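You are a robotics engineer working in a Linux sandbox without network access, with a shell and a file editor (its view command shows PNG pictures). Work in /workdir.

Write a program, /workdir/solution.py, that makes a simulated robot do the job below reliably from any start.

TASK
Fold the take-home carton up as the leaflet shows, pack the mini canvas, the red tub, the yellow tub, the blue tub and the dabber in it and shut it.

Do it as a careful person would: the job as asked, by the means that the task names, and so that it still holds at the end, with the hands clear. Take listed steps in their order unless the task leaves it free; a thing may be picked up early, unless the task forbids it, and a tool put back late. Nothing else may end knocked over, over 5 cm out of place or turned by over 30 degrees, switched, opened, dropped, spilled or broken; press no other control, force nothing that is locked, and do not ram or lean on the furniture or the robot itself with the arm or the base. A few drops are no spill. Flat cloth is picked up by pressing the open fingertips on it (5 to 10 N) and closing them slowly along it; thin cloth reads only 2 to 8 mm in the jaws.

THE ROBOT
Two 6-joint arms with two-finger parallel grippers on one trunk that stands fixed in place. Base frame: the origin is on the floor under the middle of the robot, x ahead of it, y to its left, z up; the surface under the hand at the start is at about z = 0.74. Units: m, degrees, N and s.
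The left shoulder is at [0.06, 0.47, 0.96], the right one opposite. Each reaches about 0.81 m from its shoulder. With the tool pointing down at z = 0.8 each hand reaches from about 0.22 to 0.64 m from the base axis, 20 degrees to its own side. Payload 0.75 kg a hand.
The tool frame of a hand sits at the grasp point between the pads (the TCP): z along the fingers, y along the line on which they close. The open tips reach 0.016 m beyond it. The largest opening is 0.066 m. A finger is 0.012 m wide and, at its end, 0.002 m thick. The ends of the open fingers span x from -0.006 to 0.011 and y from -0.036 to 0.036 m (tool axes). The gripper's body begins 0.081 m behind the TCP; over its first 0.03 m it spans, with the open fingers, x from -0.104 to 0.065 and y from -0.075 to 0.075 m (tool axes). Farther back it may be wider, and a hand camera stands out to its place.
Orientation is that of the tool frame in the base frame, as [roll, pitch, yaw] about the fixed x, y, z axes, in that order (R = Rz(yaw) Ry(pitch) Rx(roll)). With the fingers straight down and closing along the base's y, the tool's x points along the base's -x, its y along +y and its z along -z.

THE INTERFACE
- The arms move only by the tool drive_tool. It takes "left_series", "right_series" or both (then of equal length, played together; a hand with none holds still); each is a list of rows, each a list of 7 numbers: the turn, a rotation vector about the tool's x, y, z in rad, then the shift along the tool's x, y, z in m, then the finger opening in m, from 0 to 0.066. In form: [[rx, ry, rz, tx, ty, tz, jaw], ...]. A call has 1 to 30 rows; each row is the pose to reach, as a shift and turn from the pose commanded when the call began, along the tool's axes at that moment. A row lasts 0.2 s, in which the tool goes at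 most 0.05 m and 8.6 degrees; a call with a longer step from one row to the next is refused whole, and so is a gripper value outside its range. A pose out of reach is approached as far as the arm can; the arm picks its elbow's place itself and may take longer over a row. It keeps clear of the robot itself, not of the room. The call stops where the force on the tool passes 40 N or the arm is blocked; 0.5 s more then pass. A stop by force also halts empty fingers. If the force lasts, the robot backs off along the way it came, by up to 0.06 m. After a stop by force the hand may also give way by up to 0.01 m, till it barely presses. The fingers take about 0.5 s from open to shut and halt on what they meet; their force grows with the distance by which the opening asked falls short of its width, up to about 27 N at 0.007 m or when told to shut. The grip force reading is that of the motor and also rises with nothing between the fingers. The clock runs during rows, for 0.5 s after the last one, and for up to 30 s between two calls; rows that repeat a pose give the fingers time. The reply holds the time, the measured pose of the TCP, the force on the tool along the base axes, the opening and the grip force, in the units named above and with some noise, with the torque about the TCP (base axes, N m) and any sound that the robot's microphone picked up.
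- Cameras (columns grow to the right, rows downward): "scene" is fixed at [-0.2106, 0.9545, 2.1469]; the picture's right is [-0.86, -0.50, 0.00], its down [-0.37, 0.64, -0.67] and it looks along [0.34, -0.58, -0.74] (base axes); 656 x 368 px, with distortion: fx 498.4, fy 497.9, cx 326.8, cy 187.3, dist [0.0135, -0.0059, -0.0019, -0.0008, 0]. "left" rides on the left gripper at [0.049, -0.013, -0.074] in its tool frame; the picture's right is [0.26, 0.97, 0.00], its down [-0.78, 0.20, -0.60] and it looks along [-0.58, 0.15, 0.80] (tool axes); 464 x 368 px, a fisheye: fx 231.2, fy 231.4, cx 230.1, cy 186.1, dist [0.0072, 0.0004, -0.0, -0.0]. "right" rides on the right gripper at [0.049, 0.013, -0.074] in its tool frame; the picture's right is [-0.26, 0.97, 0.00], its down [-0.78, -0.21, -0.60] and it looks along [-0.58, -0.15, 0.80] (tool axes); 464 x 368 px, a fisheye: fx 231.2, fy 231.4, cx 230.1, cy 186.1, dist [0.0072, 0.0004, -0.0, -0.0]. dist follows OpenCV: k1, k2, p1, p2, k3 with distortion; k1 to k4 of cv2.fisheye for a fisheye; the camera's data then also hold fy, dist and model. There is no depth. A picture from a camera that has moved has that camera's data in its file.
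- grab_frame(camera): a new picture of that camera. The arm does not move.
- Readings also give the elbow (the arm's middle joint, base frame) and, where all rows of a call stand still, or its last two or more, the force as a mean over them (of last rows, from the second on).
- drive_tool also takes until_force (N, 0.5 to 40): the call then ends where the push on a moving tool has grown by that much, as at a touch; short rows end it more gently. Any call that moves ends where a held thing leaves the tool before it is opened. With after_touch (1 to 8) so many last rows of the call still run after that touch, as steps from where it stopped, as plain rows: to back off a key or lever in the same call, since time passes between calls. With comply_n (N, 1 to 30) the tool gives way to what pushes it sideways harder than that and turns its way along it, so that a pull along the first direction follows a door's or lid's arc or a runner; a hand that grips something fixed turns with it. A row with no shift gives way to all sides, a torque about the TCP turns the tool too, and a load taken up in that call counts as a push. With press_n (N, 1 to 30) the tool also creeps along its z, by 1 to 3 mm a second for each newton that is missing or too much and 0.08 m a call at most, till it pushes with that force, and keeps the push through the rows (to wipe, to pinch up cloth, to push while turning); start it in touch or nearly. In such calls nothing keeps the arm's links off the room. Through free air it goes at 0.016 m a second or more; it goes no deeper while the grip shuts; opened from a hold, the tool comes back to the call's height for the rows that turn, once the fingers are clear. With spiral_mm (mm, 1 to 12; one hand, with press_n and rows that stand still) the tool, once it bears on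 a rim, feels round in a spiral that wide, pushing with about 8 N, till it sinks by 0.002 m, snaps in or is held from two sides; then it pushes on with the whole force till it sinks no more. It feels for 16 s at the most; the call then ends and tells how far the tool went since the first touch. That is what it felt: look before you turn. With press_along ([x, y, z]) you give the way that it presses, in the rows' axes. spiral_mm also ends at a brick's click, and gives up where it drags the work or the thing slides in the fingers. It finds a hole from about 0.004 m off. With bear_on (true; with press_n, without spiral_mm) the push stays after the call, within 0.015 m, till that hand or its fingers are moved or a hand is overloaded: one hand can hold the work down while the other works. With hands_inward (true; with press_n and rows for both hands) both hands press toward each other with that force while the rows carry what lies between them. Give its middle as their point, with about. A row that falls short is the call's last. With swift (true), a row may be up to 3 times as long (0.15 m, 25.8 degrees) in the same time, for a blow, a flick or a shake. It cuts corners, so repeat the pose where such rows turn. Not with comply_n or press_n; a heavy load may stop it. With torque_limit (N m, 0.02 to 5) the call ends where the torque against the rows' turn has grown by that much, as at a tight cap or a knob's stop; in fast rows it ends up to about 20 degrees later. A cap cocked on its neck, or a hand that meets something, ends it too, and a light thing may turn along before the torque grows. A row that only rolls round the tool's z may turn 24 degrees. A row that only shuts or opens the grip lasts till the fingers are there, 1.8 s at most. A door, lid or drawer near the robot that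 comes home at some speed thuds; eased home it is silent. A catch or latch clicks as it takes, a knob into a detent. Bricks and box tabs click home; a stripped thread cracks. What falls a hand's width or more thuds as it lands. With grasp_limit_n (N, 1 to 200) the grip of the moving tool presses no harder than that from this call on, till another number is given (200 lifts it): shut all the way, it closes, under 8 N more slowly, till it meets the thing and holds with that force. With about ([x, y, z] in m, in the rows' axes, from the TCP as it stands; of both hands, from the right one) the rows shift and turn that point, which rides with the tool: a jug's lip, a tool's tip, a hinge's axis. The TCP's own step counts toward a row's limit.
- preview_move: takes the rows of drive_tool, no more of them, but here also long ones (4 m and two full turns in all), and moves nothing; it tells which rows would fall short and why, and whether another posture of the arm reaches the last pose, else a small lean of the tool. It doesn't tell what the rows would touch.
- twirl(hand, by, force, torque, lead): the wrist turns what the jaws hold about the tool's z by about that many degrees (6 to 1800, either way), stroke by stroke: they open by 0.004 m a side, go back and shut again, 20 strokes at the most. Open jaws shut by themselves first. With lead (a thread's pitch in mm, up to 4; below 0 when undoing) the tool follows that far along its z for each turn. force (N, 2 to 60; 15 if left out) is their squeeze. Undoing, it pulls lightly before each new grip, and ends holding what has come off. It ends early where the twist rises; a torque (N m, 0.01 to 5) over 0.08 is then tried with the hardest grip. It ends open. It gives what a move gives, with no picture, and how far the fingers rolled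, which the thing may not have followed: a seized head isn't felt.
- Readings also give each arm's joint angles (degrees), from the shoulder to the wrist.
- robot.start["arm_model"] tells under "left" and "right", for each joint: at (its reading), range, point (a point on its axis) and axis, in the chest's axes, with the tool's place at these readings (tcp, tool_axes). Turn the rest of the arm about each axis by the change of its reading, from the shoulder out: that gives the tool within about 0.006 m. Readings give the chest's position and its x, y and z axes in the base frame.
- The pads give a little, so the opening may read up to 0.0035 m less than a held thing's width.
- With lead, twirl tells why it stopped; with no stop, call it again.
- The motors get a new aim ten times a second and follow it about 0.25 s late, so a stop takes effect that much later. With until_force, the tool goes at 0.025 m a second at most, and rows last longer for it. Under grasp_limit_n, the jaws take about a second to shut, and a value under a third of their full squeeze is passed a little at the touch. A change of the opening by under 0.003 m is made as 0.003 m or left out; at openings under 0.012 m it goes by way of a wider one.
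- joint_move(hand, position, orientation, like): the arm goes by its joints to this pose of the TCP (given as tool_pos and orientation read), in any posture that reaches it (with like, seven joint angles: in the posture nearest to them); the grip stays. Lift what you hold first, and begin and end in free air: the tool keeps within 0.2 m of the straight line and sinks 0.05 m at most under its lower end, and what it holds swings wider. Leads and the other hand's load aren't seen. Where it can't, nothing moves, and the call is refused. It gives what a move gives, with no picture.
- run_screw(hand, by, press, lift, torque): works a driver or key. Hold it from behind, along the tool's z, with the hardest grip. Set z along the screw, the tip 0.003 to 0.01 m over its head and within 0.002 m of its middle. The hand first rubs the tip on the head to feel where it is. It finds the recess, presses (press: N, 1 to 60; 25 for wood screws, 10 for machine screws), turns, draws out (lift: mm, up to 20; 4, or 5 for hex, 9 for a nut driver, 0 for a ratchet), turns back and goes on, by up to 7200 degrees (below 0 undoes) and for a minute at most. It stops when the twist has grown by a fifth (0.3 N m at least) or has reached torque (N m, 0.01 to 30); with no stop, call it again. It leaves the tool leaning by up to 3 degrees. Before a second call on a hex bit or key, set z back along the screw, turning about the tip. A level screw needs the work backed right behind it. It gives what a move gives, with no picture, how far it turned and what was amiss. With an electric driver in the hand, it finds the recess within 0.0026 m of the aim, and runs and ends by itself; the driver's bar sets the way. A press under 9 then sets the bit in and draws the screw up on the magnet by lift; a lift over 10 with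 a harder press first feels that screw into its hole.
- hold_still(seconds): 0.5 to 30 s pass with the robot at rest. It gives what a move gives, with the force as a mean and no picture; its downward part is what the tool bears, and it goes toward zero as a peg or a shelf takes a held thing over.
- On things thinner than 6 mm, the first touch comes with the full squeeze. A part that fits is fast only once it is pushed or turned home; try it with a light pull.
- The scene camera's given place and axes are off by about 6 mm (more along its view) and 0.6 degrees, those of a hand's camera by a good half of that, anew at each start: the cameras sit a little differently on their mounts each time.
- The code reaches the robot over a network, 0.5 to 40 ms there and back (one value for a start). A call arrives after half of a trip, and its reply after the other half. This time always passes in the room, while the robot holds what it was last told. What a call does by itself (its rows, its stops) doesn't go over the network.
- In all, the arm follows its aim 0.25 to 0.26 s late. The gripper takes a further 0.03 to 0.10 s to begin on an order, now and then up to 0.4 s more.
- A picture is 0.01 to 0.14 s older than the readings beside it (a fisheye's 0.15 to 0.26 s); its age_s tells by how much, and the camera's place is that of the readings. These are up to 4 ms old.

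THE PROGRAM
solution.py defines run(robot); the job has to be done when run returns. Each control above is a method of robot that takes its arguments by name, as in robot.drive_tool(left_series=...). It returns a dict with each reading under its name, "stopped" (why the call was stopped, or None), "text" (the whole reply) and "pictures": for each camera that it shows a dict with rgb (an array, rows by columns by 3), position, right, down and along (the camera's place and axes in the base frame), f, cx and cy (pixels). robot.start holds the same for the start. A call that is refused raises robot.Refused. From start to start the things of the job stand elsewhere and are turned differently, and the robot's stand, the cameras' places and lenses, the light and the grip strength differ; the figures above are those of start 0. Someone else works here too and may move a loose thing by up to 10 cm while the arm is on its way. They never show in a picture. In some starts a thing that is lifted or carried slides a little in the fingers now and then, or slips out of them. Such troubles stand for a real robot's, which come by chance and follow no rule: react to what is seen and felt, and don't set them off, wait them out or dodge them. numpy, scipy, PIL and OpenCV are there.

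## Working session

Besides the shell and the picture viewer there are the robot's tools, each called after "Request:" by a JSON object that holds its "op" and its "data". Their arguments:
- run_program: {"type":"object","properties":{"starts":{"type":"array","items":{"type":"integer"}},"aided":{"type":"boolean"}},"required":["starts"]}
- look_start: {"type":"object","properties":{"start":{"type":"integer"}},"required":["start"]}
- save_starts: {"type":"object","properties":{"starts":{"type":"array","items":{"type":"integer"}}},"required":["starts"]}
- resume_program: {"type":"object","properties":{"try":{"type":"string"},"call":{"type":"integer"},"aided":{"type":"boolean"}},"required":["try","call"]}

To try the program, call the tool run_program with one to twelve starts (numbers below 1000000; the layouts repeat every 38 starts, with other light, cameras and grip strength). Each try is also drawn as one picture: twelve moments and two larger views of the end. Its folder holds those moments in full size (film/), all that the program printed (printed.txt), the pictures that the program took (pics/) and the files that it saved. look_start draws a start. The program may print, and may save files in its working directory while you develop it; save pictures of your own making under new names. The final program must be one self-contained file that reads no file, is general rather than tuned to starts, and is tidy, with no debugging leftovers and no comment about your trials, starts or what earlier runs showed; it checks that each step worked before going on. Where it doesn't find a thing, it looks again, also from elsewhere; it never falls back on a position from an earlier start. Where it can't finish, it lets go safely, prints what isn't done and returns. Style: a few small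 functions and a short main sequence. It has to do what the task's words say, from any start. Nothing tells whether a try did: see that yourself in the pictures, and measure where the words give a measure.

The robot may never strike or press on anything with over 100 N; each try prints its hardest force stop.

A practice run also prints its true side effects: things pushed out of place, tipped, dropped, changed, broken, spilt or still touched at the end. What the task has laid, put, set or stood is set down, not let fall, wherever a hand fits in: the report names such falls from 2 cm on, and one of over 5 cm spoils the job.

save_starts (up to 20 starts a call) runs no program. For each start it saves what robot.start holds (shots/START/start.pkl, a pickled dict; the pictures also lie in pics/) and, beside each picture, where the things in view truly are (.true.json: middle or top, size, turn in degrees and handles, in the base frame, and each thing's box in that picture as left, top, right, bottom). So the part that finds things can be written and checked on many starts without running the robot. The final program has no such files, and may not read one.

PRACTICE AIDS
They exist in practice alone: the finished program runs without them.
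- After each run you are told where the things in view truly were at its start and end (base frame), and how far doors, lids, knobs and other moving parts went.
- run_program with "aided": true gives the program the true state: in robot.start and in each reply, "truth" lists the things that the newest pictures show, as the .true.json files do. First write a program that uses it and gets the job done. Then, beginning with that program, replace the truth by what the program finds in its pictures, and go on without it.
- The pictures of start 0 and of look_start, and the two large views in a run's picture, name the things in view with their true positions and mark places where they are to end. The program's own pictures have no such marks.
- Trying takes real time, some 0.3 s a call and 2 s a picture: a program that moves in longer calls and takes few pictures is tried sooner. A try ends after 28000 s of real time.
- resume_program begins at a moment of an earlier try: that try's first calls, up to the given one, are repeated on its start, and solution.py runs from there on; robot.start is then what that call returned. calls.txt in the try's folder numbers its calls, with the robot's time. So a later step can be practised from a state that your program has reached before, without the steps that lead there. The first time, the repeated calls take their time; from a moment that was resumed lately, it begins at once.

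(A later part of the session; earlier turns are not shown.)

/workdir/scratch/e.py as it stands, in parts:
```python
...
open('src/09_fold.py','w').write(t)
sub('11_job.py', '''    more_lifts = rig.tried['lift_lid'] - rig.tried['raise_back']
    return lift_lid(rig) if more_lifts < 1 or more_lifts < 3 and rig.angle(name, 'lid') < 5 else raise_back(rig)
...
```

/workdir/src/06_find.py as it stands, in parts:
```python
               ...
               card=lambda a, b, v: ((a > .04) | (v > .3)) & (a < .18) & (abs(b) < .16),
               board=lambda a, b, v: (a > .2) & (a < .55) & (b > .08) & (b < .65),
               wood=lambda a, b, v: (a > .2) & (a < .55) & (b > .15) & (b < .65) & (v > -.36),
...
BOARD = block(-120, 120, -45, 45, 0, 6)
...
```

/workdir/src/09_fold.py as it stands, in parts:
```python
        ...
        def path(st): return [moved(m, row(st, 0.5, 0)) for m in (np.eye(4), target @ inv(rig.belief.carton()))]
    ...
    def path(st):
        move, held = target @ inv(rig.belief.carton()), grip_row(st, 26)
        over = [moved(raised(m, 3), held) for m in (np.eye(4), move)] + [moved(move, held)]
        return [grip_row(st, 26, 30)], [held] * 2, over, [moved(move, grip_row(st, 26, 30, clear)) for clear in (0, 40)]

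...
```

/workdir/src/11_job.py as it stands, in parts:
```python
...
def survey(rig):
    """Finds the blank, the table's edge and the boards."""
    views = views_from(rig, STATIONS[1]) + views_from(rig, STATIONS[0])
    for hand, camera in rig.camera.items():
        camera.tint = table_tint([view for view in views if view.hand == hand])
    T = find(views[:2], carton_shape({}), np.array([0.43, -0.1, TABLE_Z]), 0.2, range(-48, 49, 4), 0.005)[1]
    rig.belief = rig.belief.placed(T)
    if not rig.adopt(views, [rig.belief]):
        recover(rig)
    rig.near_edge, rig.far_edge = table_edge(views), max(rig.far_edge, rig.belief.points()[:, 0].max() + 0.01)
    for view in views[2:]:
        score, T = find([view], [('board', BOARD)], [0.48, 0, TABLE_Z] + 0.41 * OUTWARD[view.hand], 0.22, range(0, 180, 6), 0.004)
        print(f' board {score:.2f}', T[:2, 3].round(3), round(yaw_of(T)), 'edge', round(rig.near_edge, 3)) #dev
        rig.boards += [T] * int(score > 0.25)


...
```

```bash
cd /workdir && python3 - <<'E'
import sys; sys.path.insert(0,'scratch'); from ed import sub
sub('06_find.py',"board=lambda a, b, v: (a > .2) & (a < .55) & (b > .08) & (b < .65),","laden_board=lambda a, b, v: (a > .2) | (abs(b) > .13),")
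sub('11_job.py',"[('board', BOARD)]","[('laden_board', BOARD)]")
E
for r in runs/063_start*; do echo "== $r $(grep -c FINISHED $r/log.txt) $(tail -3 $r/log.txt | grep -o 'mark [0-9]*') $(grep -c '^MOVE' $r/log.txt) moves"; awk '/^ACT|^MOVE/{a=$0} /^UPSET|^WRONG|thud/{print a " :: " $0}' $r/log.txt | cut -c1-150 | grep -v WRONG; done
```

```text
== runs/063_start114 1 mark 769 5 moves
ACT sideL lift 2.9 :: UPSET 83 a pose was out of reach
ACT sideL lift 2.5 :: UPSET 100 a pose was out of reach
ACT sideL lift 2.1 :: UPSET 116 a pose was out of reach
ACT wingL lift 1.9 :: UPSET 442 a pose was out of reach
ACT wingL lift 1.6 :: UPSET 460 a pose was out of reach
ACT wingL lift 2.0 :: UPSET 476 a pose was out of reach
ACT flap lift 5.7 :: UPSET 558 stopped in row 4 (right hand): the force on the tool passed its limit at 40 N (the readings are from after the stop); t
== runs/063_start115 1 mark 740 5 moves
ACT wingL lift 2.8 :: UPSET 402 a pose was out of reach
ACT wingL lift 1.9 :: UPSET 419 a pose was out of reach
ACT wingL lift 2.4 :: UPSET 435 a pose was out of reach
ACT wingL lift 2.5 :: UPSET 452 a pose was out of reach
== runs/063_start117 1 mark 817 9 moves
ACT blue tub place 4 :: UPSET 750 a pose was out of reach
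== runs/063_start119 1 mark 733 7 moves
MOVE slide [ 0.4  -0.11] -5 :: UPSET 18 the carton does not look as expected
== runs/063_start120 1 mark 685 7 moves
== runs/063_start125 1 mark 692 4 moves
== runs/063_start59 1 mark 691 7 moves
ACT wingL lift 3.2 :: UPSET 394 a pose was out of reach
== runs/063_start61 1 mark 800 10 moves
ACT wingL lift 2.0 :: UPSET 481 stopped in row 15 (left hand): the arm was blocked (hand on something outside); the commanded pose is now the measured
ACT wingL lift 2.0 :: UPSET 503 a pose was out of reach
== runs/063_start62 1 mark 713 5 moves
== runs/063_start63 1 mark 710 4 moves
== runs/063_start64 1 mark 722 7 moves
ACT sideR lift 4.8 :: UPSET 44 stopped in row 4 (left hand): the force on the tool passed its limit at 40 N (the readings are from after the stop); th
== runs/063_start66 1 mark 899 9 moves
ACT front roll_front 10.5 :: UPSET 297 stopped in row 3 (right hand): the arm was blocked (hand on something outside); the commanded pose is now the m
ACT front roll_front 8.9 :: UPSET 311 the carton does not look as expected
ACT front roll_front 10.4 :: UPSET 324 the carton does not look as expected
ACT front roll_front 8.8 :: UPSET 337 the carton does not look as expected
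ACT wingL lift 2.9 :: UPSET 575 a pose was out of reach
ACT mini canvas place 4 ::    !! 747 heard: thud stopped in row 6 (right hand): the held thing left the tool; 
ACT mini canvas place 4 :: UPSET 747 stopped in row 6 (right hand): the held thing left the tool; the commanded pose is now the measured one
ACT mini canvas place 4 :: UPSET 755 nothing is in the jaws
```

```bash
cd /workdir && sed -n 110,500p src/09_fold.py
```

```text
    st.enter(at(start, 0, back=5, lift=4))
    down = 3.5 * (height < 8)
    team.work([at(start, 0, down=share * down, back=back) for share, back in ((0.5, 4), (1, 3))])
    team.work([at(start, inward, down=down, back=back) for inward, back in ((0, -1), (0.7, 0), (1, 0), (1, 0))], tag='edge')
    slowly = (0.3, 0.6, 1, 1.4, 1.9, 2.5, 3.3, 4.5, 6, 8, 11, 14, 17) if top < 45 else (0.5, 1.5, 3, 5, 8) if down else (1, 4, 8)
    team.work([at(start, down=share * down) for share in (0.65, 0.3, 0) if down] + [at(start + more) for more in slowly], tag='up')
    angle, up, astray = start + slowly[-1], 0., 21 if down else max(21, 0.4 * length)
    for _ in range(12):
        miss = team.miss() / way(angle)
        if angle >= top and miss.imag < 5 or miss.real > astray:
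            break
        up, lag = np.clip(up + 0.2 * miss.imag, -2, 4), np.clip(np.degrees(miss.imag / length), 0, 25)
        *_, angle = angles = np.linspace(angle, min(top, angle + np.clip(17 - 0.7 * lag, 3, 20)), 4 if top > 45 else 6)[1:]
        team.work([at(angle, up=up, lag=lag) for angle in angles], tag=f'up {angle:.0f} {up:.1f} {lag:.0f}')
    return miss.real <= astray


def lift(rig, name, hand, alongs, hold):
    """Stands a flap up with a fingertip. A flat one is first raised by friction on its cut edge, so that it stays off the table."""
    team = Team(rig, hand, name, lambda st: [edge_row(st, angle, angle / 8, 6 * cosd(angle)) for angle in (0, 45, 98)], alongs, hold,
                tilts=(-7,), leans=(-16, -8, 0, 8, 16), cost=0.6)
    yield min(team.score, next(lay(rig, name, hand, alongs, hold))) if name == 'sideR' else team.score
    st = team.worker
    team.begin(edge_row(st, 0, back=5, lift=5), reading=28)
    for strength in (1, 1.1, 1.2):
        st.enter(edge_row(st, 0, back=8, lift=7))
        st.look(guesses=rig.outcomes or [{}], shift=0.01 if rig.outcomes else 0.004)
        length, start = free_edge(rig, name)
        top = 98 if length * sind(start) > 3.5 else 42
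        expect(rig, name, max(start, 1), 10, 20, *[32, 45, 58] * (top > 45))
        if swing_up(team, name, top, strength * (1, 1.05, 0.85)[rig.tried['lift'] % 3]) and top > 45:
            rig.wait(1.5)
            return team.work([st.row(1, 12, length - 6, 62), st.row(1, length / 2, length + 14, 62), st.row(1, length + 8, length + 10, 62)])
        team.work([edge_row(st, 30, 0, 5), edge_row(st, 22, back=5), edge_row(st, 18, back=16)])


def lay(rig, name, hand, alongs, hold):
    """Presses a raised flap over with the back of the shut fingers, so far that it springs back to where it is wanted."""
    length, top = span(name), OVERBEND[name] + 3 * (name == 'flap') * min(3, rig.tried['lay'])

    def path(st, start):
        def at(angle, load=1., back=0., lift=0.):
            tilt = np.clip((angle - 80) / 2, max(st.tilt, -12), 18)
            face = max(angle, 112 + tilt)
            p = (length - 1.4j) * way(angle) - np.interp(angle, [90, 130], [17, 9]) * way(face) + 2.2 * sind(face)
            force = load * moment(angle, start) / length / cosd(face - angle) * np.interp(angle, [125, 135], [1, 1.25])
            return st.row(-1, p.real + back, p.imag - 1.4 + lift, 0, tilt - st.tilt, force * np.array([-sind(face), 0, cosd(face)]))
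        return at(start, 0, 8), [at(angle) for angle in (*steps(start, top, 11), top)], [at(0.8 * top, 0.4), at(0.58 * top, 0), at(0.52 * top, 0, 6, 25)]

    team = Team(rig, hand, name, lambda st: path(st, 50)[1], alongs, hold, tilts=(-10, 0))
    yield team.score
    team.begin(path(team.worker, rig.angle(name))[0])
    first, over, back = path(team.worker, rig.angle(name))
    team.worker.enter(first)
    ears = {ear + name[-1]: -13 for ear in ('fear', 'bear') if name.startswith('side')}
    expect(rig, name, 8, 45, 63, 83, 96, **ears)
    team.work(over, 4, tag='lay')
    rig.wait(1 if name.startswith('wing') and not rig.tried['lay'] else 3.5)
    team.work(back, tag='off')
    team.shake_off()


def fold_ear(rig, name, hand, height=21):
    """The inner finger walks an ear round its crease. A back ear is then squeezed against its side wall, to clear the back wall's way;
    a front ear is left to spring against the front wall."""
    side, squeezes = 'side' + name[-1], 4 * (name.startswith('bear') or rig.tried['fold_ear'] > 1 and rig.angle(name) > 30)
    along = 93.3 if name.startswith('bear') else -93.3
    on = Y * np.sign(along) * (1 if name[-1] == 'R' else -1)

    def path(st):
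        wall, start = rig.angle(side), rig.angle(name)
        up, out = np.array([cosd(wall), 0, sind(wall)]), np.array([sind(wall), 0, -cosd(wall)])

        def at(angle, load=1., lift=0.):
            radius, face = np.interp(angle, [0, 70, 130], [47, 39, 37]), cosd(angle) * out + sind(angle) * on
            p = (height + lift) * up + radius * (cosd(angle) * on - sind(angle) * out) + face * (1.4 + st.bulge(-1, -face, 44 - height))
            force = -load * 0.3 * moment(angle, start) / radius * (face if angle < 95 else 1.3 * on)
            return st.row(-1, p[0], p[2] - 1.4, np.clip(4 - p @ out + np.interp(angle, [70, 110], [15, 0]), 12, 66), push=force, y=p[1])

        inside = height * up - 5 * out
        pinch = [st.row(-1, inside[0], inside[2] - 1.4, 7, y=-31 * on[1], jaw=0)] * 2 if squeezes else []
        return [at(start - 14, 0)] + [at(angle) for angle in steps(start, 135, 13)], pinch, [at(135, 0.7), at(110, 0.3), at(68, 0), at(62, 0, 35)]

    def prop(st): return 1.4 + st.bulge(1, X, 46 / cosd(st.lean)) - 47 * cosd(84)

    team = Team(rig, hand, side, lambda st: sum(path(st)[:2], []), [along], (side, [-k * along for k in (0.6, 0.35, 0.8)], prop), (0, -15, 12),
                tilts=(-15, -8, 0), leans=(-42, *LEANS, 42))
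    yield team.score
    team.begin(path(team.worker)[0][0])
    around, pinch, back = path(team.worker)
    team.worker.enter(around[0])
    rig.state('enter', hand) #dev
    expect(rig, name, -8, 20, 45, 68, 88, **{side: rig.angle(side)})
    team.work(around[1:], 6, tag=name)
    for _ in range(squeezes):
        team.work(pinch, grasp_limit_n=16, tag='pinch')
        if team.arm.gap < 0.002 or team.arm.grip > 12:
            break
    rig.wait(1.5)
    team.work(back)


def crease_lip(rig):
    """Takes the lip of the half raised front wall by its faces, pushes the wall down on the table by it and bends it over."""
    def path(st):
        def at(wall, lip, gap=0., clear=0., down=0., tilt=None):
            p = (SPAN['front'] - 2) * way(wall) + clear * way(wall + lip)
            return st.row(0, p.real, p.imag - 1.4, gap, (wall + lip - 90 if tilt is None else tilt) - st.tilt, -down * Z)
        wall, lip, end = rig.angle('front'), rig.angle('top', 'inner'), st.tilt + 90
        first = max(wall + lip, 60)
        around = [at(wall, lip, 50, clear, tilt=first - 90) for clear in (64, 0)]
        bend = [at(angle, first - angle, down=4) for angle in np.linspace(wall, 8, 5)] + [at(7, angle - 7, down=5) for angle in np.linspace(first, end, 5)]
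        return (around, [at(wall, lip, tilt=first - 90)] * 2, bend,
                [at(8, 0.7 * end, down=4)] + [at(32, 0.52 * end, *off) for off in ((0, 0), (44, 0), (44, 58))])

    st = max((choose(rig, hand, 'front', lambda st: sum(path(st), []), [0], (26, 18), (0, -8, 8, -18, 18)) for hand in HANDS), key=lambda st: st.score)
    yield st.score
    approach(rig, {st: (path(st)[0][0], 10)})
    (over, first), grip, bend, off = path(st)
    st.enter(over)
    st.enter(first)
    rig.outcomes = [dict(front=front, top=top, inner=inner) for front, top, inner in ((16, 52, 2), (16, 28, 2), (16, 75, 2), (38, 52, 2), (40, 5, 2))]
    rig.drive({st.hand: grip}, grasp_limit_n=14)
    rig.state('grip', st.hand) #dev
    rig.drive({st.hand: bend[:5]})
    rig.state('down', st.hand) #dev
    rig.drive({st.hand: bend[5:]})
    rig.state('bend', st.hand) #dev
    rig.wait(3)
    rig.drive({st.hand: off})


def raised_row(row, mm):
    return raised(row[0], mm), *row[1:]


def lip_row(st, wall, lip, overlap, tilt, gap, inward=0., down=0., back=0.):
    """The inner fingertip on the outside of what hangs on a wall (the front's lip or the lid), by overlap short of its end.
    The outer one stands by gap behind the wall; with no gap the fingers are shut."""
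    top, length = (SPAN['top'], SPAN['inner']) if st.name == 'front' else (0, SPAN['lid'])
    edge, slope = SPAN[st.name] * way(wall) + top * way(wall + lip / 2) + (length - 1.4j) * way(wall + lip), max(wall + lip, 112 + tilt)
    p = edge - min(overlap, (edge.imag - 2) / max(sind(slope), 0.01)) * way(slope) + back
    gap = 0 if gap is None else np.clip(gap + (1.4 + (p * way(-wall)).imag) / sind(wall - tilt), 0, 64)
    return st.row(-1, p.real, p.imag - 1.4, gap, tilt, np.array([-inward, 0, -down]))


# Arguments of lip_row: wall, lip, overlap, tilt, gap, inward, down.
RAISE = [(30, 20, 22, -45, None, 0.5, 0), (55, 12, 22, -45, None, 0.5, 0), (72, 10, 30, -48, None, 0.5, 0), (78, 10, 100, -50, None, 1, 0),
         (80, 10, 158, -50, None, 2, 0), (89, 10, 162, -50, None, 3, 0)]
AJAR = 66
TRAY = dict.fromkeys(('sideL', 'sideR', 'fearL', 'fearR', 'front', 'top', 'inner'), 90)
CLOSED = dict.fromkeys(('bearL', 'bearR', 'back', 'lid', 'wingL', 'wingR', 'flap'), 90)


def wall_row(st, angle, load=1., back=0.):
    """The shut fingers behind the top of the front wall."""
    top, tilt = (SPAN['front'] - 1.4j) * way(angle), np.interp(angle, [20, 45], [-41, -46])
    p = top - min(11, top.imag - 2) * way(max(angle, 112 + tilt)) + back
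    force = load * moment(angle, st.rig.angle('front')) / 42 * 1j * way(max(angle, 55))
    return st.row(-1, p.real, p.imag - 1.4, 0, tilt, np.array([force.real, 0, force.imag]))


def roll_row(st, wall, lip, gap=0, jam=0., press=0., load=1., back=0., nearer=0.):
    overlap, tilt, inward, down = (np.interp(wall + lip, [100, 148, 170, 197, 215], column)
                                   for column in ([19, 19, 21, 25, 17], [-44, -56, -42, -18, -6], [1, 3, 0, 0, 1], [0, 1.5, 4, 7, 6]))
    return lip_row(st, wall, lip, overlap + nearer, tilt, gap, load * max(jam, inward), load * down + press, back)


def roll_path(st, nearer=0.):
    """The inner finger turns the lip over and presses the ears down with it, which stands the sides up. The outer one jams them
    with the wall, so that the lip can let the ears spring back. Then the inner one rolls the lip down and hooks its edge."""
    wall, lip = max(32, st.rig.angle('front')), st.rig.angle('top', 'inner')
    hook = [st.row(-1, -29.6, z, 31, push=np.array([-1, 0, -down]), jaw=30) for z, down in ((20, 6), (10, 6), (1, 4), (0, 3))]
    if lip > 135:
        return [st.row(-1, -38, z, 62) for z in (60, 28)], [], hook
    turn = [roll_row(st, wall, lip, 30, load=0, back=back) for back in (-12j * way(wall + lip), 0)]
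    turn += [roll_row(st, angle, lip + more, gap) for angle, more, gap in ((58, 8, 26), (68, 14, 18), (76, 16, 9), (80, 19, 2)) if angle > wall]
    seat = [roll_row(st, angle, lip, 0, jam, press, nearer=nearer) for angle, lip, jam, press in
            ((82, 86, 0, 0), (83, 99, 0, 2), (84, 107, 0, 4), (87, 108, 2, 4), (90, 106, 8, 4), (90, 102, 9, 2))]
    seat += [roll_row(st, 90, lip, 0, jam) for lip, jam in ((84, 10), (64, 10), (64, 10), (80, 9), (95, 6), (112, 3))]
    return turn, seat, [roll_row(st, 90, 125)] + hook


def roll_front(rig):
    """Stands the front wall up, rolls it over the ears and squeezes it till its tabs click into their slots."""
    team = Team(rig, 'right', 'front', lambda st: sum(roll_path(st), []), [0], ('front', [0, -20, 20, -40, 40], 150), later=TRAY, leans=(-18, -8, 0, 8))
    yield team.score
    st, arm = team.worker, team.arm
    def astride(z, gap, down=0.): return st.row(0, -3.4 if gap else -5.4, z, gap, push=-down * Z)

    def squeeze(jaw, tilt=0.):
        team.work([st.row(1, 1.4, 0, max(9.6, arm.gap * 1000 - 3), tilt, -2 * Z, jaw=jaw)] * 2, grasp_limit_n=200, tag=f'jaw {jaw:.1f} {tilt}')
        return arm.gap * 1000

    team.begin(roll_path(st)[0][0])
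    for more in (0, 6):
        wall, lip = rig.angle('front'), dict(top=rig.angle('top'), inner=rig.angle('inner'))
        if wall < 32 - more / 2:
            rig.drive({st.hand: [raised_row(wall_row(st, wall, 0, 45), mm) for mm in (85, 30)]})
            st.enter(wall_row(st, wall, 0, 14))
            expect(rig, 'front', 16, 30, 44, **lip)
            team.work([wall_row(st, angle) for angle in (*steps(wall, 90 + more, 10), 90 + more)], 4, tag='wall')
            rig.wait(2.5)
            team.work([wall_row(st, 60, 0), wall_row(st, 45, 0, 15), raised_row(wall_row(st, 45, 0, 20), 50)])
            st.look(guesses=rig.outcomes, shift=0.005)
    (first, *turn), seat, hook = roll_path(st)
    st.enter(first)
    rig.outcomes = [dict(zip(('front', 'top', 'inner'), angles)) for angles in ((80, 78, 65), (60, 70, 28), (54, 60, 5), (35, 35, 2), (12, 25, 0))]
    team.work(turn, 2, tag='over')
    if team.miss().imag < -14:
        raise Upset('a finger has landed on the front wall')
    for _ in range(3):
        team.work(seat, 2, tag='over')
        if team.miss().imag > -6 or not seat:
            break
        seat = roll_path(st, 9)[1]
    team.work(hook, 2, tag='over')
    team.work([st.row(1, 1.4, 0, jaw, push=-2 * Z) for jaw in (25, 20, 16)], tag='pinch')
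    while arm.gap > 0.0091 and arm.jaw > 0.002:
        squeeze(arm.jaw * 1000 - 3.1)
    if 7 < min(squeeze(jaw) for jaw in min(8.6, arm.gap * 1000) + np.array([0.4, -2.8, 0.4])) < 10.5:
        rig.outcomes.append(TRAY)
        rig.tried['squeezed'] += 1
        for tilt, jaw in itertools.product((4, 8, -3, 6), (5, 9)):
            if not rig.locked:
                squeeze(jaw, tilt)
    team.work([astride(0, 14, 2), astride(0, 24, 2), astride(4, 24), astride(50, 30), astride(85, 66)], tag='up')
    if rig.locked:
        return
    st.look(guesses=rig.outcomes, shift=0.005)
    if rig.angle('front', 'top', 'inner') > 250:
        st.enter(astride(58, 0))
        team.work([astride(49, 0, 4)])
        bear(rig, st.hand, 30)
        team.work([astride(50, 0), astride(60, 0)])


def lift_lid(rig):
    """Takes the lid's flap and lifts the lid by it, pulling it straight, so that the back wall's crease is the one that gives way."""
    top = 56 + 4 * min(2, rig.tried['held'])

    def path(st):
        grip, carton = grip_row(st, 20), rig.belief.carton()
        def swung(row, angle): return moved(carton @ about(*PANELS['back'][1:3], angle) @ inv(carton), row)
        return ([grip_row(st, 20, 30, 45), grip_row(st, 20, 30)], [grip] * 2,
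                [swung((*grip[:2], 2.5 * st.frame[:3, 0]), angle) for angle in (*np.linspace(4, top, 9), 0.7 * top, 0.4 * top)],
                [swung(grip_row(st, 20, 34, clear), 0.4 * top) for clear in (0, 0, 50)])

    team = Team(rig, 'left', 'flap', lambda st: sum(path(st), []), [0], ('sideL', [-30, -10], 91))
    yield team.score
    team.begin(path(team.worker)[0][0], 10, 18)
    around, grip, up, off = path(team.worker)
    for row in around:
        team.worker.enter(row)
    rig.outcomes = [dict(back=back, lid=lid, flap=rig.angle('flap')) for back, lid in ((0, 0), (10, -2), (5, 12), (20, 0))]
    team.work(grip, grasp_limit_n=12, tag='grip')
    team.work(up, tag='lid')
    rig.tried['held'] += team.arm.gap > 0.001
    team.work(off)


def lid_path(st):
    """The shut fingers get under the lid's end, slide down to its crease as it rises, and press the back wall against its ears."""
    wall, lid = st.rig.angle('back'), st.rig.angle('lid')
    behind_flap = 22 + SPAN['flap'] * max(0, cosd(wall + lid + st.rig.angle('flap')))
    rows = [lip_row(st, wall, lid, 22, -37, None, back=back) for back in (behind_flap, 0)]
    return rows + [lip_row(st, *row) for row in RAISE if row[0] + row[1] > wall + lid + 2]


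def raise_back(rig):
    """Stands the back wall up against its ears, and lets it come back as far as it will."""
    team = Team(rig, 'left', 'back', lid_path, [0], ('sideL', [-30, -10], 91), later=dict(back=90, lid=30), leans=(0, *LEANS))
    yield team.score
    st = team.worker
    team.begin(lid_path(st)[0], 50, 18)
    first, *rows = lid_path(st)
    st.enter(first)
    rig.outcomes = [dict(back=back, lid=lid) for back, lid in ((46, 2), (35, 18), (36, 0), (20, 15), (8, 35), (0, 55), (10, 0))]
    team.work(rows, 3, tag='raise')
    rig.wait(2.5)
    team.work([lip_row(st, *at, -45, None) for at in ((80, 8, 150), (72, 8, 80), (55, 6, 40))] + [st.row(-1, 190, 170, 0, -45), st.row(-1, 190, 240, 0, -35)])


def lid_row(st, lid, down=0., inward=0., clear=0., gap=64, wall=90):
    """The inner fingertip on the lid, and the outer one behind the back wall."""
    p = 46.6 * way(wall) + (np.interp(lid, [AJAR, 90], [54, 50]) - 1.4j) * way(wall + lid) + clear * (1 + 1j)
    return st.row(-1, p.real, p.imag, gap, np.interp(lid, [38, AJAR], [-45, -37]), np.array([-inward, 0, -down]))


def swing_path(st):
    """Brings the lid over till it is ajar, with the fingers astride its crease. Only a lid that already stands up leaves them room
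    to be open from the start."""
    wall, lid = st.rig.angle('back'), max(38, st.rig.angle('lid'))
    if st.rig.angle('back', 'lid') > 84:
        rows = [lid_row(st, st.rig.angle('lid'), clear=24, wall=wall)]
        rows += [lid_row(st, lid, inward - 1, inward, wall=angle) for angle, inward in np.linspace((wall, 1), (90, 3), 5)]
    else:
        rows = lid_path(st) + [lip_row(st, 90, lid - 8, 145, -46, None, 2.5, 1)] + [lid_row(st, lid, 2.5, 2, gap=gap) for gap in (0, 64)]
    return rows + [lid_row(st, angle, 3, 1.5) for angle in np.linspace(lid, AJAR, 4)[1:]]


def before_wall(st, x, z=38, gap=0):
    return st.row(1, x, z, gap, -45)


def on_lid(st, z, down=0.):
    return st.row(1, -30, z, 0, -34, -down * Z)


def watching(st):
    """A row from which the hand's camera sees the whole front of the carton."""
    T, jaw, push = before_wall(st, 70, 90, 66)
    return shifted(T, 0.05 * T[:3, 0]), jaw, push


def tuck_row(st, lid, flap, radius=30, push=0., down=0.):
    """The back of the shut fingers on the outside of the lid's flap."""
    p = SPAN['lid'] * way(90 - lid) - 193 + 46.6j + (radius + 3.5j) * way(90 - lid - flap)
    return st.row(1, p.real, p.imag, 0, -34, np.array([-push, 0, -down]))


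def tuck(rig, front, back):
    """The right hand presses the flap in and takes it down behind the front wall, while the left one backs the carton."""
    lid, rest = rig.angle('back', 'lid') - 90, rig.angle('flap')
    front.enter(tuck_row(front, lid, rest - 22, 32))
    rig.state('first', 'right', 'left') #dev
    rig.drive({'right': [tuck_row(front, lid, *at) for at in ((rest, 32), (85, 37, 2.5), (102, 41, 4))]}, 0.012)
    rig.state('tuck', 'right', 'left', both=1) #dev
    for part in ([(max(lid, 73), 114, 36, 7, 0.5)], [(78, 112, 32, 7.5, 1), (81, 109, 30, 7.5, 2), (82, 108, 30, 6, 3)]):
        rig.arm['right'].catch_up(0.5, 1)
        rig.drive({'right': [tuck_row(front, *at) for at in part], 'left': [lid_row(back, AJAR + at[0] - lid, 3 + at[4], at[3]) for at in part]}, 0.012)
        rig.state('tuck', 'right', 'left', both=1) #dev
        if (rig.tool('right') - rig.wanted('right'))[2, 3] > 0.009:
            raise Upset('the flap has met the top of the front wall')
        rig.arm['left'].catch_up(0.5, 1)
    rig.outcomes += [CLOSED, dict(back=88, lid=82, flap=rest)]
    rig.drive({'right': [tuck_row(front, 82, 104, 30, 3, 3)] * 2, 'left': [lid_row(back, 86, 9, 3)] * 2})
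    rig.state('tuck', 'right', 'left', both=1) #dev
    rig.drive({'right': [before_wall(front, -7, 52), before_wall(front, 10, 62), watching(front)], 'left': [lid_row(back, 84, 5, push) for push in (3, 1, 0)]})
    rig.state('in', 'right', 'left') #dev


def shut(rig, _):
    """The left hand swings the lid over, while the right one backs the carton; the flap is tucked in, and the lid pressed home.
    The flap springs against the front wall, and that keeps the lid shut."""
    def look(*guesses):
        rig.belief = rig.belief.guessing(dict(back=89), 1).guessing(dict(flap=rest), 3)
        rig.check(*HANDS, guesses=guesses, shift=0.004)
        for st in (front, back):
            st.locate(rig.belief.frames())

    leans = (0, -8, 8, -18, 18)
    front = choose(rig, 'right', 'front', lambda st: [before_wall(st, 2), watching(st), tuck_row(st, AJAR, 50), tuck_row(st, 83, 108, push=9)], [0], leans=leans)
    back = choose(rig, 'left', 'back', lambda st: swing_path(st) + [lid_row(st, 90, 10)], [0], leans=leans, later=CLOSED)
    yield min(front.score, back.score)
    approach(rig, {front: (before_wall(front, 16), 40), back: (swing_path(back)[0], 50)})
    (first, *rows), rest, tucked = swing_path(back), rig.angle('flap'), rig.angle('back', 'lid') > 160
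    rig.enter({'right': before_wall(front, 16), 'left': first})
    front.enter(before_wall(front, 2.5))
    rig.outcomes = [dict(back=wall, lid=lid, flap=rest) for wall, lid in ((72, 70), (52, 52), (48, 35), (44, 12))]
    for k in range(0, len(rows), 3):
        rig.drive({'left': rows[k:k + 3]})
        rig.state('swing', 'left', 'right') #dev
        if (rig.tool('left') - rig.wanted('left'))[2, 3] > 0.012:
            rig.drive({'left': [lid_row(back, 40, clear=clear) for clear in (0, 10, 40)]})
            raise Upset('the lid is blocked')
        rig.arm['left'].catch_up(0.4, 1)
    rig.drive({'right': [before_wall(front, 25)]})
    for _ in range(2):
        rig.drive({'right': [watching(front)] * 2, 'left': [lid_row(back, AJAR, down) for down in (3.5, 0.5)]})
        look(*(dict(lid=AJAR + more) for more in (-14, -7, 0, 7, 15)))
        if rig.angle('lid') > 57:
            break
        rig.arm['left'].catch_up(0.5, 1)
    mark(rig, 'ajar') #dev
    if 48 < rig.angle('lid') < 77:
        tuck(rig, front, back)
        look(dict(lid=85, flap=92), dict(lid=77, flap=85), dict(lid=80, flap=50))
        tucked = True
    if tucked and (rig.angle('lid', 'flap') > 160 or rig.angle('back', 'lid') > 174):
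        rig.drive({'left': [lid_row(back, 90, 6)], 'right': [on_lid(front, 85)]})
        rig.drive({'left': [lid_row(back, 90, 8)] * 3, 'right': [on_lid(front, *at) for at in ((58, 0), (46, 2), (44, 6))]}, 0.012)
        rig.state('home', 'left', 'right', both=1) #dev
        rig.wait(5)
        rig.drive({'right': [on_lid(front, 47), on_lid(front, 70), watching(front)]})
    rig.drive({'left': [lid_row(back, min(88, rig.angle('lid')), clear=clear) for clear in (3, 15, 45)]})
    rig.state('off', 'left') #dev
```

```bash
cd /workdir && for r in 063_start114 063_start115 063_start59 063_start61; do echo "=== $r"; grep -n -B4 "^UPSET" runs/$r/log.txt | grep -v "^--" | grep "stances\|!!\|UPSET\|#" | cut -c1-260; done; grep -h "ACT wingL lift\|ACT sideL lift" runs/05[78]_*/log.txt runs/063*/log.txt | sort | uniq -c | sort -k3,3 -k5,5n | awk '{printf "%s %s×%s; ", $3,$5,$1}'
```

```text
=== 063_start114
45- stances sideL r along -15 lean 0 tilt -7 side -1 score 2.9; sideL l along 15 lean 42 tilt 0 side 1 score 3.4;
48-   !! 83 right hand out of reach: row 2 (row 2: the arm would meet the robot's body; short by 0.008 m and 0.0 degrees)
49:UPSET 83 a pose was out of reach
54- stances sideL r along -15 lean 0 tilt -7 side 1 score 2.5; sideL l along 15 lean 42 tilt 0 side 1 score 2.5;
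57:UPSET 100 a pose was out of reach
62- stances sideL r along -15 lean 0 tilt -7 side -1 score 2.8; sideL l along 15 lean 30 tilt -15 side 1 score 2.1;
65:UPSET 116 a pose was out of reach
260- #441 edge /14 | l [-95 223 -1] e[3 2 -3] F[-16  5  7] gap 64.2/7 | hold 26 | sideR=89 | [0.438, -0.11, 0.742] 19.0 0
261-   !! 442 left hand out of reach: row 12 (row 12: the arm would meet the other arm; short by 0.004 m and 0.0 degrees)
262:UPSET 442 a pose was out of reach
268- stances wingL l along 220 lean 0 tilt -7 side -1 score 3.7; wingL r along 190 lean -42 tilt -15 side -1 score 1.6;
271-   !! 460 left hand out of reach: row 2 (row 2: the arm would meet the robot's body; short by 0.006 m and 0.0 degrees)
272:UPSET 460 a pose was out of reach
277- stances wingL l along 220 lean 0 tilt -7 side -1 score 4.9; wingL r along 190 lean -42 tilt -15 side -1 score 2.0;
280:UPSET 476 a pose was out of reach
323- #555 edge /20 | l [-2 335  4] e[-1 0 -0] F[-9 23 11] gap 64.5/8 | hold 35 | | [0.383, -0.132, 0.741] -1.0 0
324- #556 up /20 | l [-2 334 11] e[-2 0 -4] F[-4 19 -8] gap 64.5/10 | hold 39 | flap=12 | [0.383, -0.132, 0.742] -1.0 0
325- #557 up 32 0.7 5 /20 | l [-2 330 22] e[-2 0 -1] F[-7 20 -3] gap 64.5/9 | hold 36 | flap=29 | [0.383, -0.132, 0.742] -1.0 0
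326-   !! 558 stopped in row 4 (right hand): the force on the tool passed its limit at 40 N ; 
327:UPSET 558 stopped in row 4 (right hand): the force on the tool passed its limit at 40 N (the readings are from after the stop); the commanded pose is now the measured one
=== 063_start115
241- stances wingL l along 220 lean 0 tilt -7 side 1 score 2.8; wingL r along 190 lean -30 tilt 0 side -1 score 4.4;
244-   !! 402 left hand out of reach: row 1 (row 1: the arm would meet the robot's body; short by 0.009 m and 2.0 degrees)
245:UPSET 402 a pose was out of reach
250- stances wingL l along 220 lean 0 tilt -7 side -1 score 1.9; wingL r along 190 lean -42 tilt -15 side -1 score 2.1;
253:UPSET 419 a pose was out of reach
258- stances wingL l along 220 lean 0 tilt -7 side -1 score 2.4; wingL r along 190 lean -30 tilt 0 side -1 score 6.1;
261:UPSET 435 a pose was out of reach
266- stances wingL l along 220 lean 0 tilt -7 side 1 score 2.5; wingL r along 190 lean -30 tilt 0 side -1 score 6.0;
269:UPSET 452 a pose was out of reach
=== 063_start59
247- stances wingL l along 220 lean 0 tilt -7 side 1 score 3.2; wingL r along 190 lean -30 tilt 0 side -1 score 4.4;
250-   !! 394 left hand out of reach: row 1 (row 1: the arm would meet the robot's body; short by 0.011 m and 2.0 degrees)
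251:UPSET 394 a pose was out of reach
=== 063_start61
302- #480 edge /15 | l [-95 224 -2] e[1 3 -5] F[-20 17  8] gap 62.9/6 | hold 27 | | [0.398, -0.131, 0.742] 9.0 0
303-   !! 481 stopped in row 15 (left hand): the arm was blocked (hand on something outside); 
304:UPSET 481 stopped in row 15 (left hand): the arm was blocked (hand on something outside); the commanded pose is now the measured one
313- #502 edge /15 | l [-94 220 -1] e[2 0 -4] F[-19 11  5] gap 63.4/6 | hold 27 | | [0.401, -0.129, 0.742] 9.0 0
314-   !! 503 left hand out of reach: row 11 (row 11: the arm would meet the other arm; short by 0.003 m and 0.0 degrees)
315:UPSET 503 a pose was out of reach
sideL 2.1×1; sideL 2.2×1; sideL 2.4×2; sideL 2.5×3; sideL 2.7×1; sideL 2.9×2; sideL 3.1×1; sideL 3.3×1; sideL 3.4×1; sideL 3.6×1; sideL 3.7×2; sideL 3.8×1; sideL 3.9×2; sideL 4.0×2; sideL 4.1×2; sideL 4.4×2; sideL 4.6×2; sideL 4.7×2; sideL 4.8×3; sideL 4.9×4; sideL 5.0×2; sideL 5.1×1; sideL 5.7×1; sideL 5.9×1; wingL 0.4×1; wingL 1.5×2; wingL 1.6×3; wingL 1.7×1; wingL 1.8×3; wingL 1.9×2; wingL 2.0×4; wingL 2.1×5; wingL 2.2×3; wingL 2.4×3; wingL 2.5×2; wingL 2.8×1; wingL 2.9×1; wingL 3.1×1; wingL 3.2×1; wingL 3.5×1; wingL 3.6×1; wingL 3.7×2; wingL 3.8×1; wingL 3.9×1; wingL 4.0×1; wingL 4.1×4; wingL 4.2×1; wingL 4.4×11; wingL 4.8×1; wingL 4.9×1; wingL 5.0×2; wingL 5.9×1; 
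```

```bash
cd /workdir && cat src/02_kin.py src/05_track.py; ls scratch | tr '\n' ' '
```

```text
# ---------------------------------------------------------------- The arms' build

SHOULDER = {'left': np.array([0.06, 0.47, 0.96]), 'right': np.array([0.06, -0.47, 0.96])}
UPPER, KINK, FORE, HAND = np.hypot(0.3, 0.06), np.degrees(np.arctan(0.2)), 0.3, 0.1997
TOOL = np.array([[0, 0, 1], [0, 1, 0], [-1, 0, 0.]])
SENSE = {'left': np.array([-1, 1, 1, -1, 1, -1]), 'right': np.ones(6)}
JOINT_RANGE = np.array([[-174, -103, 22, -174, -104, -174], [174, 69, 177, 174, 125, 174]])
OPEN = 0.066
TIP = np.array([0.0037, 0, 0.016])
FINGER = np.array([(-1.2, 0, 16), (8.6, 0, 16), (8.6, 2.2, 16), (21, 18, -28), (28, 27, -50), (19, 28, -52), (16, 26, -76),
                   (19, 8, -89), (-27, 0, -60)]) / 1000
BULK = np.array([(0, y, -92, 23) for y in (-56, -28, 0, 28, 56)]
                + [(-76, 0, -120, 33), (-35, 0, -120, 33), (42, -10, -88, 24), (42, 10, -88, 24), (0, 0, -160, 36), (0, 0, -200, 40)]) / 1000


def chain(hand, q):
    """The tool's pose at these joint angles, and each joint's point and axis."""
    waist, shoulder = rot(Z, q[0]), SHOULDER[hand]
    elbow = shoulder + waist @ rot(Y, q[1] + KINK) @ Z * UPPER
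    fore = waist @ rot(Y, q[1] + q[2] - 90)
    wrist, rolled = elbow + fore[:, 0] * FORE, fore @ rot(X, q[3])
    last = rolled @ rot(Y, q[4]) @ rot(X, q[5])
    return (pose(last @ TOOL, wrist + last[:, 0] * HAND), np.array([shoulder, shoulder, elbow, wrist, wrist, wrist]),
            np.array([Z, waist[:, 1], waist[:, 1], fore[:, 0], rolled[:, 1], last[:, 0]]))


def to_wrist(hand, T):
    return T[:3, 3] - HAND * T[:3, 2] - SHOULDER[hand]


def solve(hand, T):
    """The joint angles that bring the tool to a pose, or as near as the stretched arm gets."""
    d = to_wrist(hand, T)
    waist = np.degrees(np.arctan2(d[1], d[0]))
    bend = np.degrees(np.arccos(np.clip((d @ d - UPPER ** 2 - FORE ** 2) / (2 * UPPER * FORE), -1, 0.987)))
    lean = np.degrees(np.arctan2(np.hypot(d[0], d[1]), d[2])) - np.angle(UPPER + FORE * way(bend), deg=True)
    M = (rot(Z, waist) @ rot(Y, lean + bend - 90)).T @ T[:3, :3] @ TOOL.T
    wrist = np.degrees([np.arctan2(M[1, 0], -M[2, 0]), np.arccos(np.clip(M[0, 0], -1, 1)), np.arctan2(M[0, 1], M[0, 2])])
    return np.array([waist, lean - KINK, bend + KINK, *wrist])


def jacobian(hand, q):
    """The tool's turn and shift for each joint's turn."""
    T, points, axes = chain(hand, q)
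    return np.c_[axes, np.cross(axes, T[:3, 3] - points)].T


def fingertips(T, gap):
    return apply(T, [TIP - Y * gap / 2, TIP + Y * gap / 2])


def balls(hand, T):
    """Centres and radii of spheres that cover a gripper's body and its forearm."""
    elbow, wrist = chain(hand, solve(hand, T))[1][2:4]
    return np.vstack([apply(T, BULK[:, :3]), np.linspace(elbow, wrist, 6)[:-1]]), np.r_[BULK[:, 3], [0.04] * 5]


def comfort(hand, poses):
    """How many degrees the arm has left to its nearest limit on its way through these poses."""
    q = np.unwrap([solve(hand, T) for T in poses], period=360, axis=0).T
    beyond = np.clip(norm([to_wrist(hand, T) for T in poses]) - 0.604, 0, None)
    return np.min([70 - q[1], (q[2] - 25) / 2 - 300 * beyond, (176 - q[2]) / 2, q[4] - 12, 126 - q[4], *(175 - abs(q[[3, 5]])) / 2])


# ---------------------------------------------------------------- Keeping track of the carton

# An arm's errors are each joint's play, which changes with every move, each joint's lasting offset, and a lasting shift.
PLAY = np.radians([0.12, 0.12, 0.08, 0.2, 0.3, 0.15])
LASTING = np.r_[np.radians([0.7, 0.5, 0.6, 2.2, 1.6, 2]), 0.0022, 0.0022, 0.002]
DRIFT = 0.015


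def by_errors(hand, q):
    """The tool's turn and shift for each of an arm's errors."""
    J = jacobian(hand, q)
    return np.c_[J, J, np.eye(6, 3, -3)]


class Belief:
    """A Kalman filter over the carton's pose, its crease angles and the errors of both arms."""
    ANGLES, ARM = slice(6, 20), {'left': slice(20, 35), 'right': slice(35, 50)}

    def __init__(self):
        self.start, self.x = on_table(0, 0, 0), np.zeros(50)
        self.P = np.diag(np.square([0.003] * 20 + [*PLAY, *LASTING] * 2))
        self.views, self.score, self.edges, self.found = None, 0., np.zeros(len(NAMES)), np.zeros(len(NAMES))

    @property
    def share(self): return self.found.sum() / (self.edges.sum() + 5)
    def carton(self): return turned(self.start, self.x[:3], self.x[3:6])
    def angles(self): return dict(zip(HINGES, np.degrees(self.x[self.ANGLES])))
    def frames(self): return self.carton() @ np.array([*fold(self.angles()).values()])
    def loosen(self, part, sd): self.P[part, part] += np.diag(np.square(sd))

    def stir(self, hand, share):
        """Allows for a move that has changed this share of an arm's play."""
        kept = np.ones_like(self.x)
        kept[self.ARM[hand]][:6] = np.sqrt(1 - share)
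        self.x, self.P = self.x * kept, self.P * np.outer(kept, kept)
        self.loosen(self.ARM[hand], np.sqrt(share) * np.r_[PLAY, DRIFT * LASTING])

    def points(self):
        frames = self.frames()[EDGE_PANEL]
        return np.einsum('nij,nj->ni', frames[:, :3, :3], EDGE_POINT) + frames[:, :3, 3]

    def anew(self, parts=(), values=(), sds=()):
        """A copy with some parts of the state set afresh."""
        new = Belief()
        new.start, new.x, new.P = self.start, self.x.copy(), self.P.copy()
        for i, value, sd in zip(parts, values, sds):
            new.P[i, :] = new.P[:, i] = 0
            new.x[i], new.P[i, i] = value, sd ** 2
        return new

    def guessing(self, angles, sd=7):
        return self.anew([6 + HINGES.index(name) for name in angles], np.radians([*angles.values()]), [np.radians(sd)] * len(angles))

    def jostled(self, shift):
        """A copy in which the carton may have been pushed by about this much."""
        new = self.anew()
        new.loosen(slice(2, 5), [5 * shift, shift, shift])
        return new

    def placed(self, T, shift=0.012, turn=3):
        """A copy in which the carton lies flat on the table within about this much of a pose."""
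        new = self.anew(range(6), [0] * 6, [0.003, 0.003, np.radians(turn), shift, shift, 0.0003])
        new.start = on_table(*T[:2, 3], yaw_of(T))
        return new

    def true_tool(self, hand, T, q, sense=1):
        """Where a tool that is read at T really is; with sense -1, the reverse."""
        error = sense * by_errors(hand, q) @ self.x[self.ARM[hand]]
        return turned(T, error[:3], error[3:])

    def eye(self, view):
        return self.true_tool(view.hand, view.read, view.q) @ view.camera.mount

    def sight(self, view):
        """The edges in view: pixel, normal, kind (face, far side of a cut, fold, flat crease), whether they lie against the
        table, the derivative of their shift by the state, their panel and their weight."""
        frames, eye, project = self.frames(), self.eye(view), view.camera.project
        R, top, crease = frames[EDGE_PANEL, :3, :3], EDGE_POINT[:, 2] > 0, EDGE_CREASE >= 0
        bend = np.where(crease, self.x[5 + EDGE_CREASE], 0)
        out, up = np.einsum('nij,nj->ni', R, EDGE_OUT), R[:, :, 2] * np.where(top, 1, -1)[:, None]
        p = self.points() - out * (top * np.tan(np.clip(bend, 0, 2.1) / 2) * CARD / 2)[:, None]
        uv, far = project(p, eye), norm(eye[:3, 3] - p)
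        face, cut = (((eye[:3, 3] - p) * normal).sum(1) / far > 0.05 for normal in (up, out))
        k = np.flatnonzero((face | cut & ~crease) & (uv > 3).all(1) & (uv < np.subtract(view.rgb.shape[1::-1], 4)).all(1) & (p[:, 2] > TABLE_Z - 0.02))
        k = k[view.fingers[uv[k, 1].astype(int), uv[k, 0].astype(int)] == 0]
        hits = panel_hits(frames, eye[:3, 3], p[k])
        for own in (EDGE_PANEL, np.where(crease, EDGE_CREASE, EDGE_PANEL)):
            hits[own[k], np.arange(len(k))] = np.inf
        clear = hits.min(0) > 1 - 0.0005 / far[k]
        k, backed = k[clear], np.isfinite(hits.min(0)[clear])
        p, uv, face, cut, crease, bend, out, up = (a[k] for a in (p, uv, face, cut, crease, bend, out, up))
        by_shift = np.stack([(project(p + 1e-4 * e, eye) - uv) / 1e-4 for e in np.eye(3)], -1)
        along = np.einsum('nij,nj->ni', by_shift, np.cross(up, out))
        normal = along[:, ::-1] * [1, -1] / norm(along)[:, None]
        normal *= np.sign(np.einsum('ni,nij,nj->n', normal, by_shift, np.where(face[:, None], out, up)))[:, None]
        g = np.einsum('ni,nij->nj', normal, by_shift)
        J = np.zeros((len(k), len(self.x)))
        J[:, :6] = np.c_[np.cross(p - frames[0, :3, 3], g), g]
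        for j, name in enumerate(HINGES):
            J[:, 6 + j] = MOVED_BY[EDGE_PANEL[k], j] * (np.cross(p - apply(frames[j + 1], PANELS[name][1]), g) @ frames[j + 1, :3, :3] @ PANELS[name][2])
        J[:, self.ARM[view.hand]] = -np.c_[np.cross(p - view.read[:3, 3], g), g] @ by_errors(view.hand, view.q)
        kind = np.where(crease, np.where(abs(bend) < 0.45, 3, 2), np.where(face, np.where(cut | ~backed, 0, 2), 1))
        thin = abs((g * up).sum(1)) * CARD < 2.5
        outline = ~backed & (kind != 3) & (~cut | crease | thin & (p[:, 2] > TABLE_Z + 0.015))
        weight = np.clip(norm(along) / 800, 0, 1) * ~(thin & (kind == 1)) * np.array([1, 0.5, 0.5, 0.25])[kind]
        return [a[weight > 0] for a in (uv, normal, kind, outline, J, EDGE_PANEL[k], weight)]

    def fitted(self, view, offset=0., doubts=(1, 0.6, 0.35, 0.2)):
        """A copy that is fitted to a picture, with each panel's edges in view, those that were found, and a score to compare guesses by."""
        new, info = self.anew(), np.linalg.inv(self.P)
        new.x += offset
        for doubt in (*doubts, 0.12, 0.07, 0.04, 0, 0):
            uv, normal, kind, outline, J, panel, weight = new.sight(view)
            if len(uv) < 15:
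                return self.anew()
            sd = np.clip(doubt * np.sqrt(((J @ self.P) * J).sum(1)), 0, 20) + 0.8
            d, strength, hidden = view.edge_profiles(uv, normal, kind, outline, int(min(40, 2.5 * np.percentile(sd, 90))))
            before, after = np.roll(strength, 1, 1), np.roll(strength, -1, 1)
            likely = ((strength >= before) & (strength > after) & (abs(d) < d[-1])) * np.clip((strength - 0.012) / 0.08, 0, 1) * (1 + strength)
            at = d + (d[1] - d[0]) * np.clip((after - before) / (2 * (2 * strength - before - after) + 1e-6), -0.5, 0.5)
            weight, change = weight * ~hidden, np.zeros_like(self.x)
            for _ in range(4):
                pull = likely * np.exp(-0.5 * ((at - (J @ change)[:, None]) / sd[:, None]) ** 2)
                total = pull.sum(1)
                trust = weight / (total + 0.15) / (2 * sd) ** 2
                A = J.T @ (J * (trust * total)[:, None]) + info
                change = np.linalg.solve(A, J.T @ (trust * (pull * at).sum(1)) - info @ (new.x - self.x))
            new.x += change
        P, moved = np.linalg.inv(A), new.x - self.x
        new.edges, new.found = (np.bincount(panel, part, len(NAMES)) for part in (weight, weight * (total > 0.15)))
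        new.P, new.score = (P + P.T) / 2, (1.7 * new.found - 0.7 * new.edges).sum() - 0.5 * moved @ info @ moved
        new.debug = uv, normal, kind, hidden, total, (pull * at).sum(1) / (total + 1e-9) #dev
        return new

    def refitted(self, view):
        """The card's parallel edges look alike, so a poor fit is tried again with the carton shifted each way."""
        fit = self.fitted(view)
        shifts = [np.r_[STILL, k * axis, np.zeros(44)] for axis in fit.carton().T[:2, :3] for k in (-0.01, 0.01) if fit.share < 0.78]
        return max([fit] + [self.fitted(view, fit.x - self.x + shift, (0.35, 0.2)) for shift in shifts], key=lambda belief: belief.score)

    def seeing(self, views, with_care=False):
        """A copy that is fitted to those of the pictures that bear it out."""
        new, fits = self.anew(), []
        for view in views:
            fits.append(new.refitted(view) if with_care else new.fitted(view))
            new = fits[-1] if fits[-1].share > 0.45 else new
        new.views = views
        new.score, new.edges, new.found = (sum(parts) for parts in zip(*((fit.score, fit.edges, fit.found) for fit in fits)))
        new.fits = " ".join(f"{fit.share:.2f}x{fit.edges.sum():.0f}" for fit in fits) #dev
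        return new

    def mended(self, views, fixed):
        """This fitted belief, or a clearly better one with other angles for the panels that fit worst."""
        best, lack = self, (self.edges - 1.3 * self.found) * [name in HINGES and name not in fixed for name in NAMES]
        for i in [i for i in lack.argsort()[:-3:-1] if lack[i] > 3]:
            angles = best.angles()[NAMES[i]] + np.array([0, -14, 14, -30, 30, -48])
            same, *others = (best.guessing({NAMES[i]: angle}, 6).seeing(views) for angle in angles[(angles > -25) & (angles < 115) | (angles == angles[0])])
            rivals = [rival for rival in others if rival.found[i] > max(same.found[i] + 4, 0.75 * rival.edges[i]) and rival.score > same.score + 6]
            best = max(rivals, key=lambda belief: belief.score, default=same if same.found[i] > best.found[i] + 4 else best)
        return best


09_jam.py a.jpg a.png armfit.py armfit2.py b.png b1.png backs.py batch0.txt batch1.txt batch2.txt batch3.txt batch4.txt batch5.txt batch6.txt batch7.txt batch8.txt batch9.txt bf0.txt bf1.txt bg1.sh bg1.txt boardfit.py boards.py bundle.py cmp2.py col.pkl col.py col2.py col3.py col4.py conv.py downs.py e.py ears.py ed.py edge.py el.py ev.py ev0.txt ev1.txt expo.py false.py final_try.py fing.py fing2.py flatfit.py fm.py fm2.py full1.txt geo.py heal.py hold.py holds.py home.py home2.py inhand.py inhand2.py l.png lay.py lays.py lib.py lift.sh lifts.py looks.py lv.py m.png marks meanblank.npy mend2.py multi.pkl multi.py multi2.py multi3.py nw.py o.txt o1.txt offs.py offs2.py offs3.py out1.txt p1.py p2.py p3.py p4.py placed.py pr.py pr2.py r.png rd.py rect.py reg.py replay2.pkl replay2.py rl.py roll.sh roll2.sh sf.py st.py survey.pkl t.py t25.py t26.py t79.py tb.py tilt.py tk.py top.py truecam.pkl truecam.py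 truereg.py truereg2.py v.py w.py why.py z.py zoom.py 
```

```bash
cd /workdir && sed -n 80,84p runs/063_start114/calls.txt | cut -c1-400; cat scratch/offs3.py | head -40; cat final.py
```

```text
80 102.7 s drive_tool
81 103.6 s drive_tool
82 103.8 s grab_frame
83 104.8 s drive_tool
84 106.5 s drive_tool
exec(open('/workdir/scratch/nw.py').read())
for d in sorted(sum((glob.glob(f'/workdir/runs/{a}*') for a in sys.argv[1:]),[])):
    S=pickle.load(open(d+'/states.pkl','rb')); ups=[int(n) for n in re.findall(r'^UPSET (\d+)',open(d+'/log.txt').read(),re.M)]; slips=[int(n) for n in re.findall(r'!! (\d+) .*left the tool',open(d+'/log.txt').read())]
    print(os.path.basename(d),'upsets',ups,'slips',slips)
    cuts=[0]+sorted(ups+slips)+[9999]
    for a,b in zip(cuts,cuts[1:]):
        out=f'   {a}-{b}'
        for h in HANDS:
            A=[pickle.loads(s)['arm'][h] for n,s in S.items() if a<n<=b]; A=[x for x in A if norm(x['push'])==0 and not x['load']]
            if A: E=np.array([1000*(apply(x['read'],TIP)-apply(x['goal'],TIP)) for x in A]); W=np.array([np.degrees(turn_between(x['goal'],x['read'])) for x in A]); out+=f' {h[0]}{len(A)} {np.median(E,0).round()} {np.median(W,0).round(1)}'
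        if len(out)>14: print(out)
"""Builds the final solution.py from src, without the development lines."""
import glob, re, sys
text = ''.join(open(f).read() for f in sorted(glob.glob('/workdir/src/[01]*.py')))
text = ''.join(l for l in text.splitlines(True) if not l.rstrip().endswith('#dev'))
text = re.sub(r""", tag=(f?'[^']*'|name)""", '', text)
text = re.sub(r'\n{4,}', '\n\n\n', text).rstrip() + '\n'
assert not re.search(r'\btag\b|#dev|truth|\.state\(|\bmark\(|debug', text), re.findall(r'.*(?:\btag\b|#dev|truth|\.state\(|\bmark\(|debug).*', text)
open(sys.argv[1] if len(sys.argv) > 1 else '/workdir/solution.py', 'w').write(text)
compile(text, 'solution.py', 'exec'); print(len(text.splitlines()), 'lines', len(text), 'chars')
```

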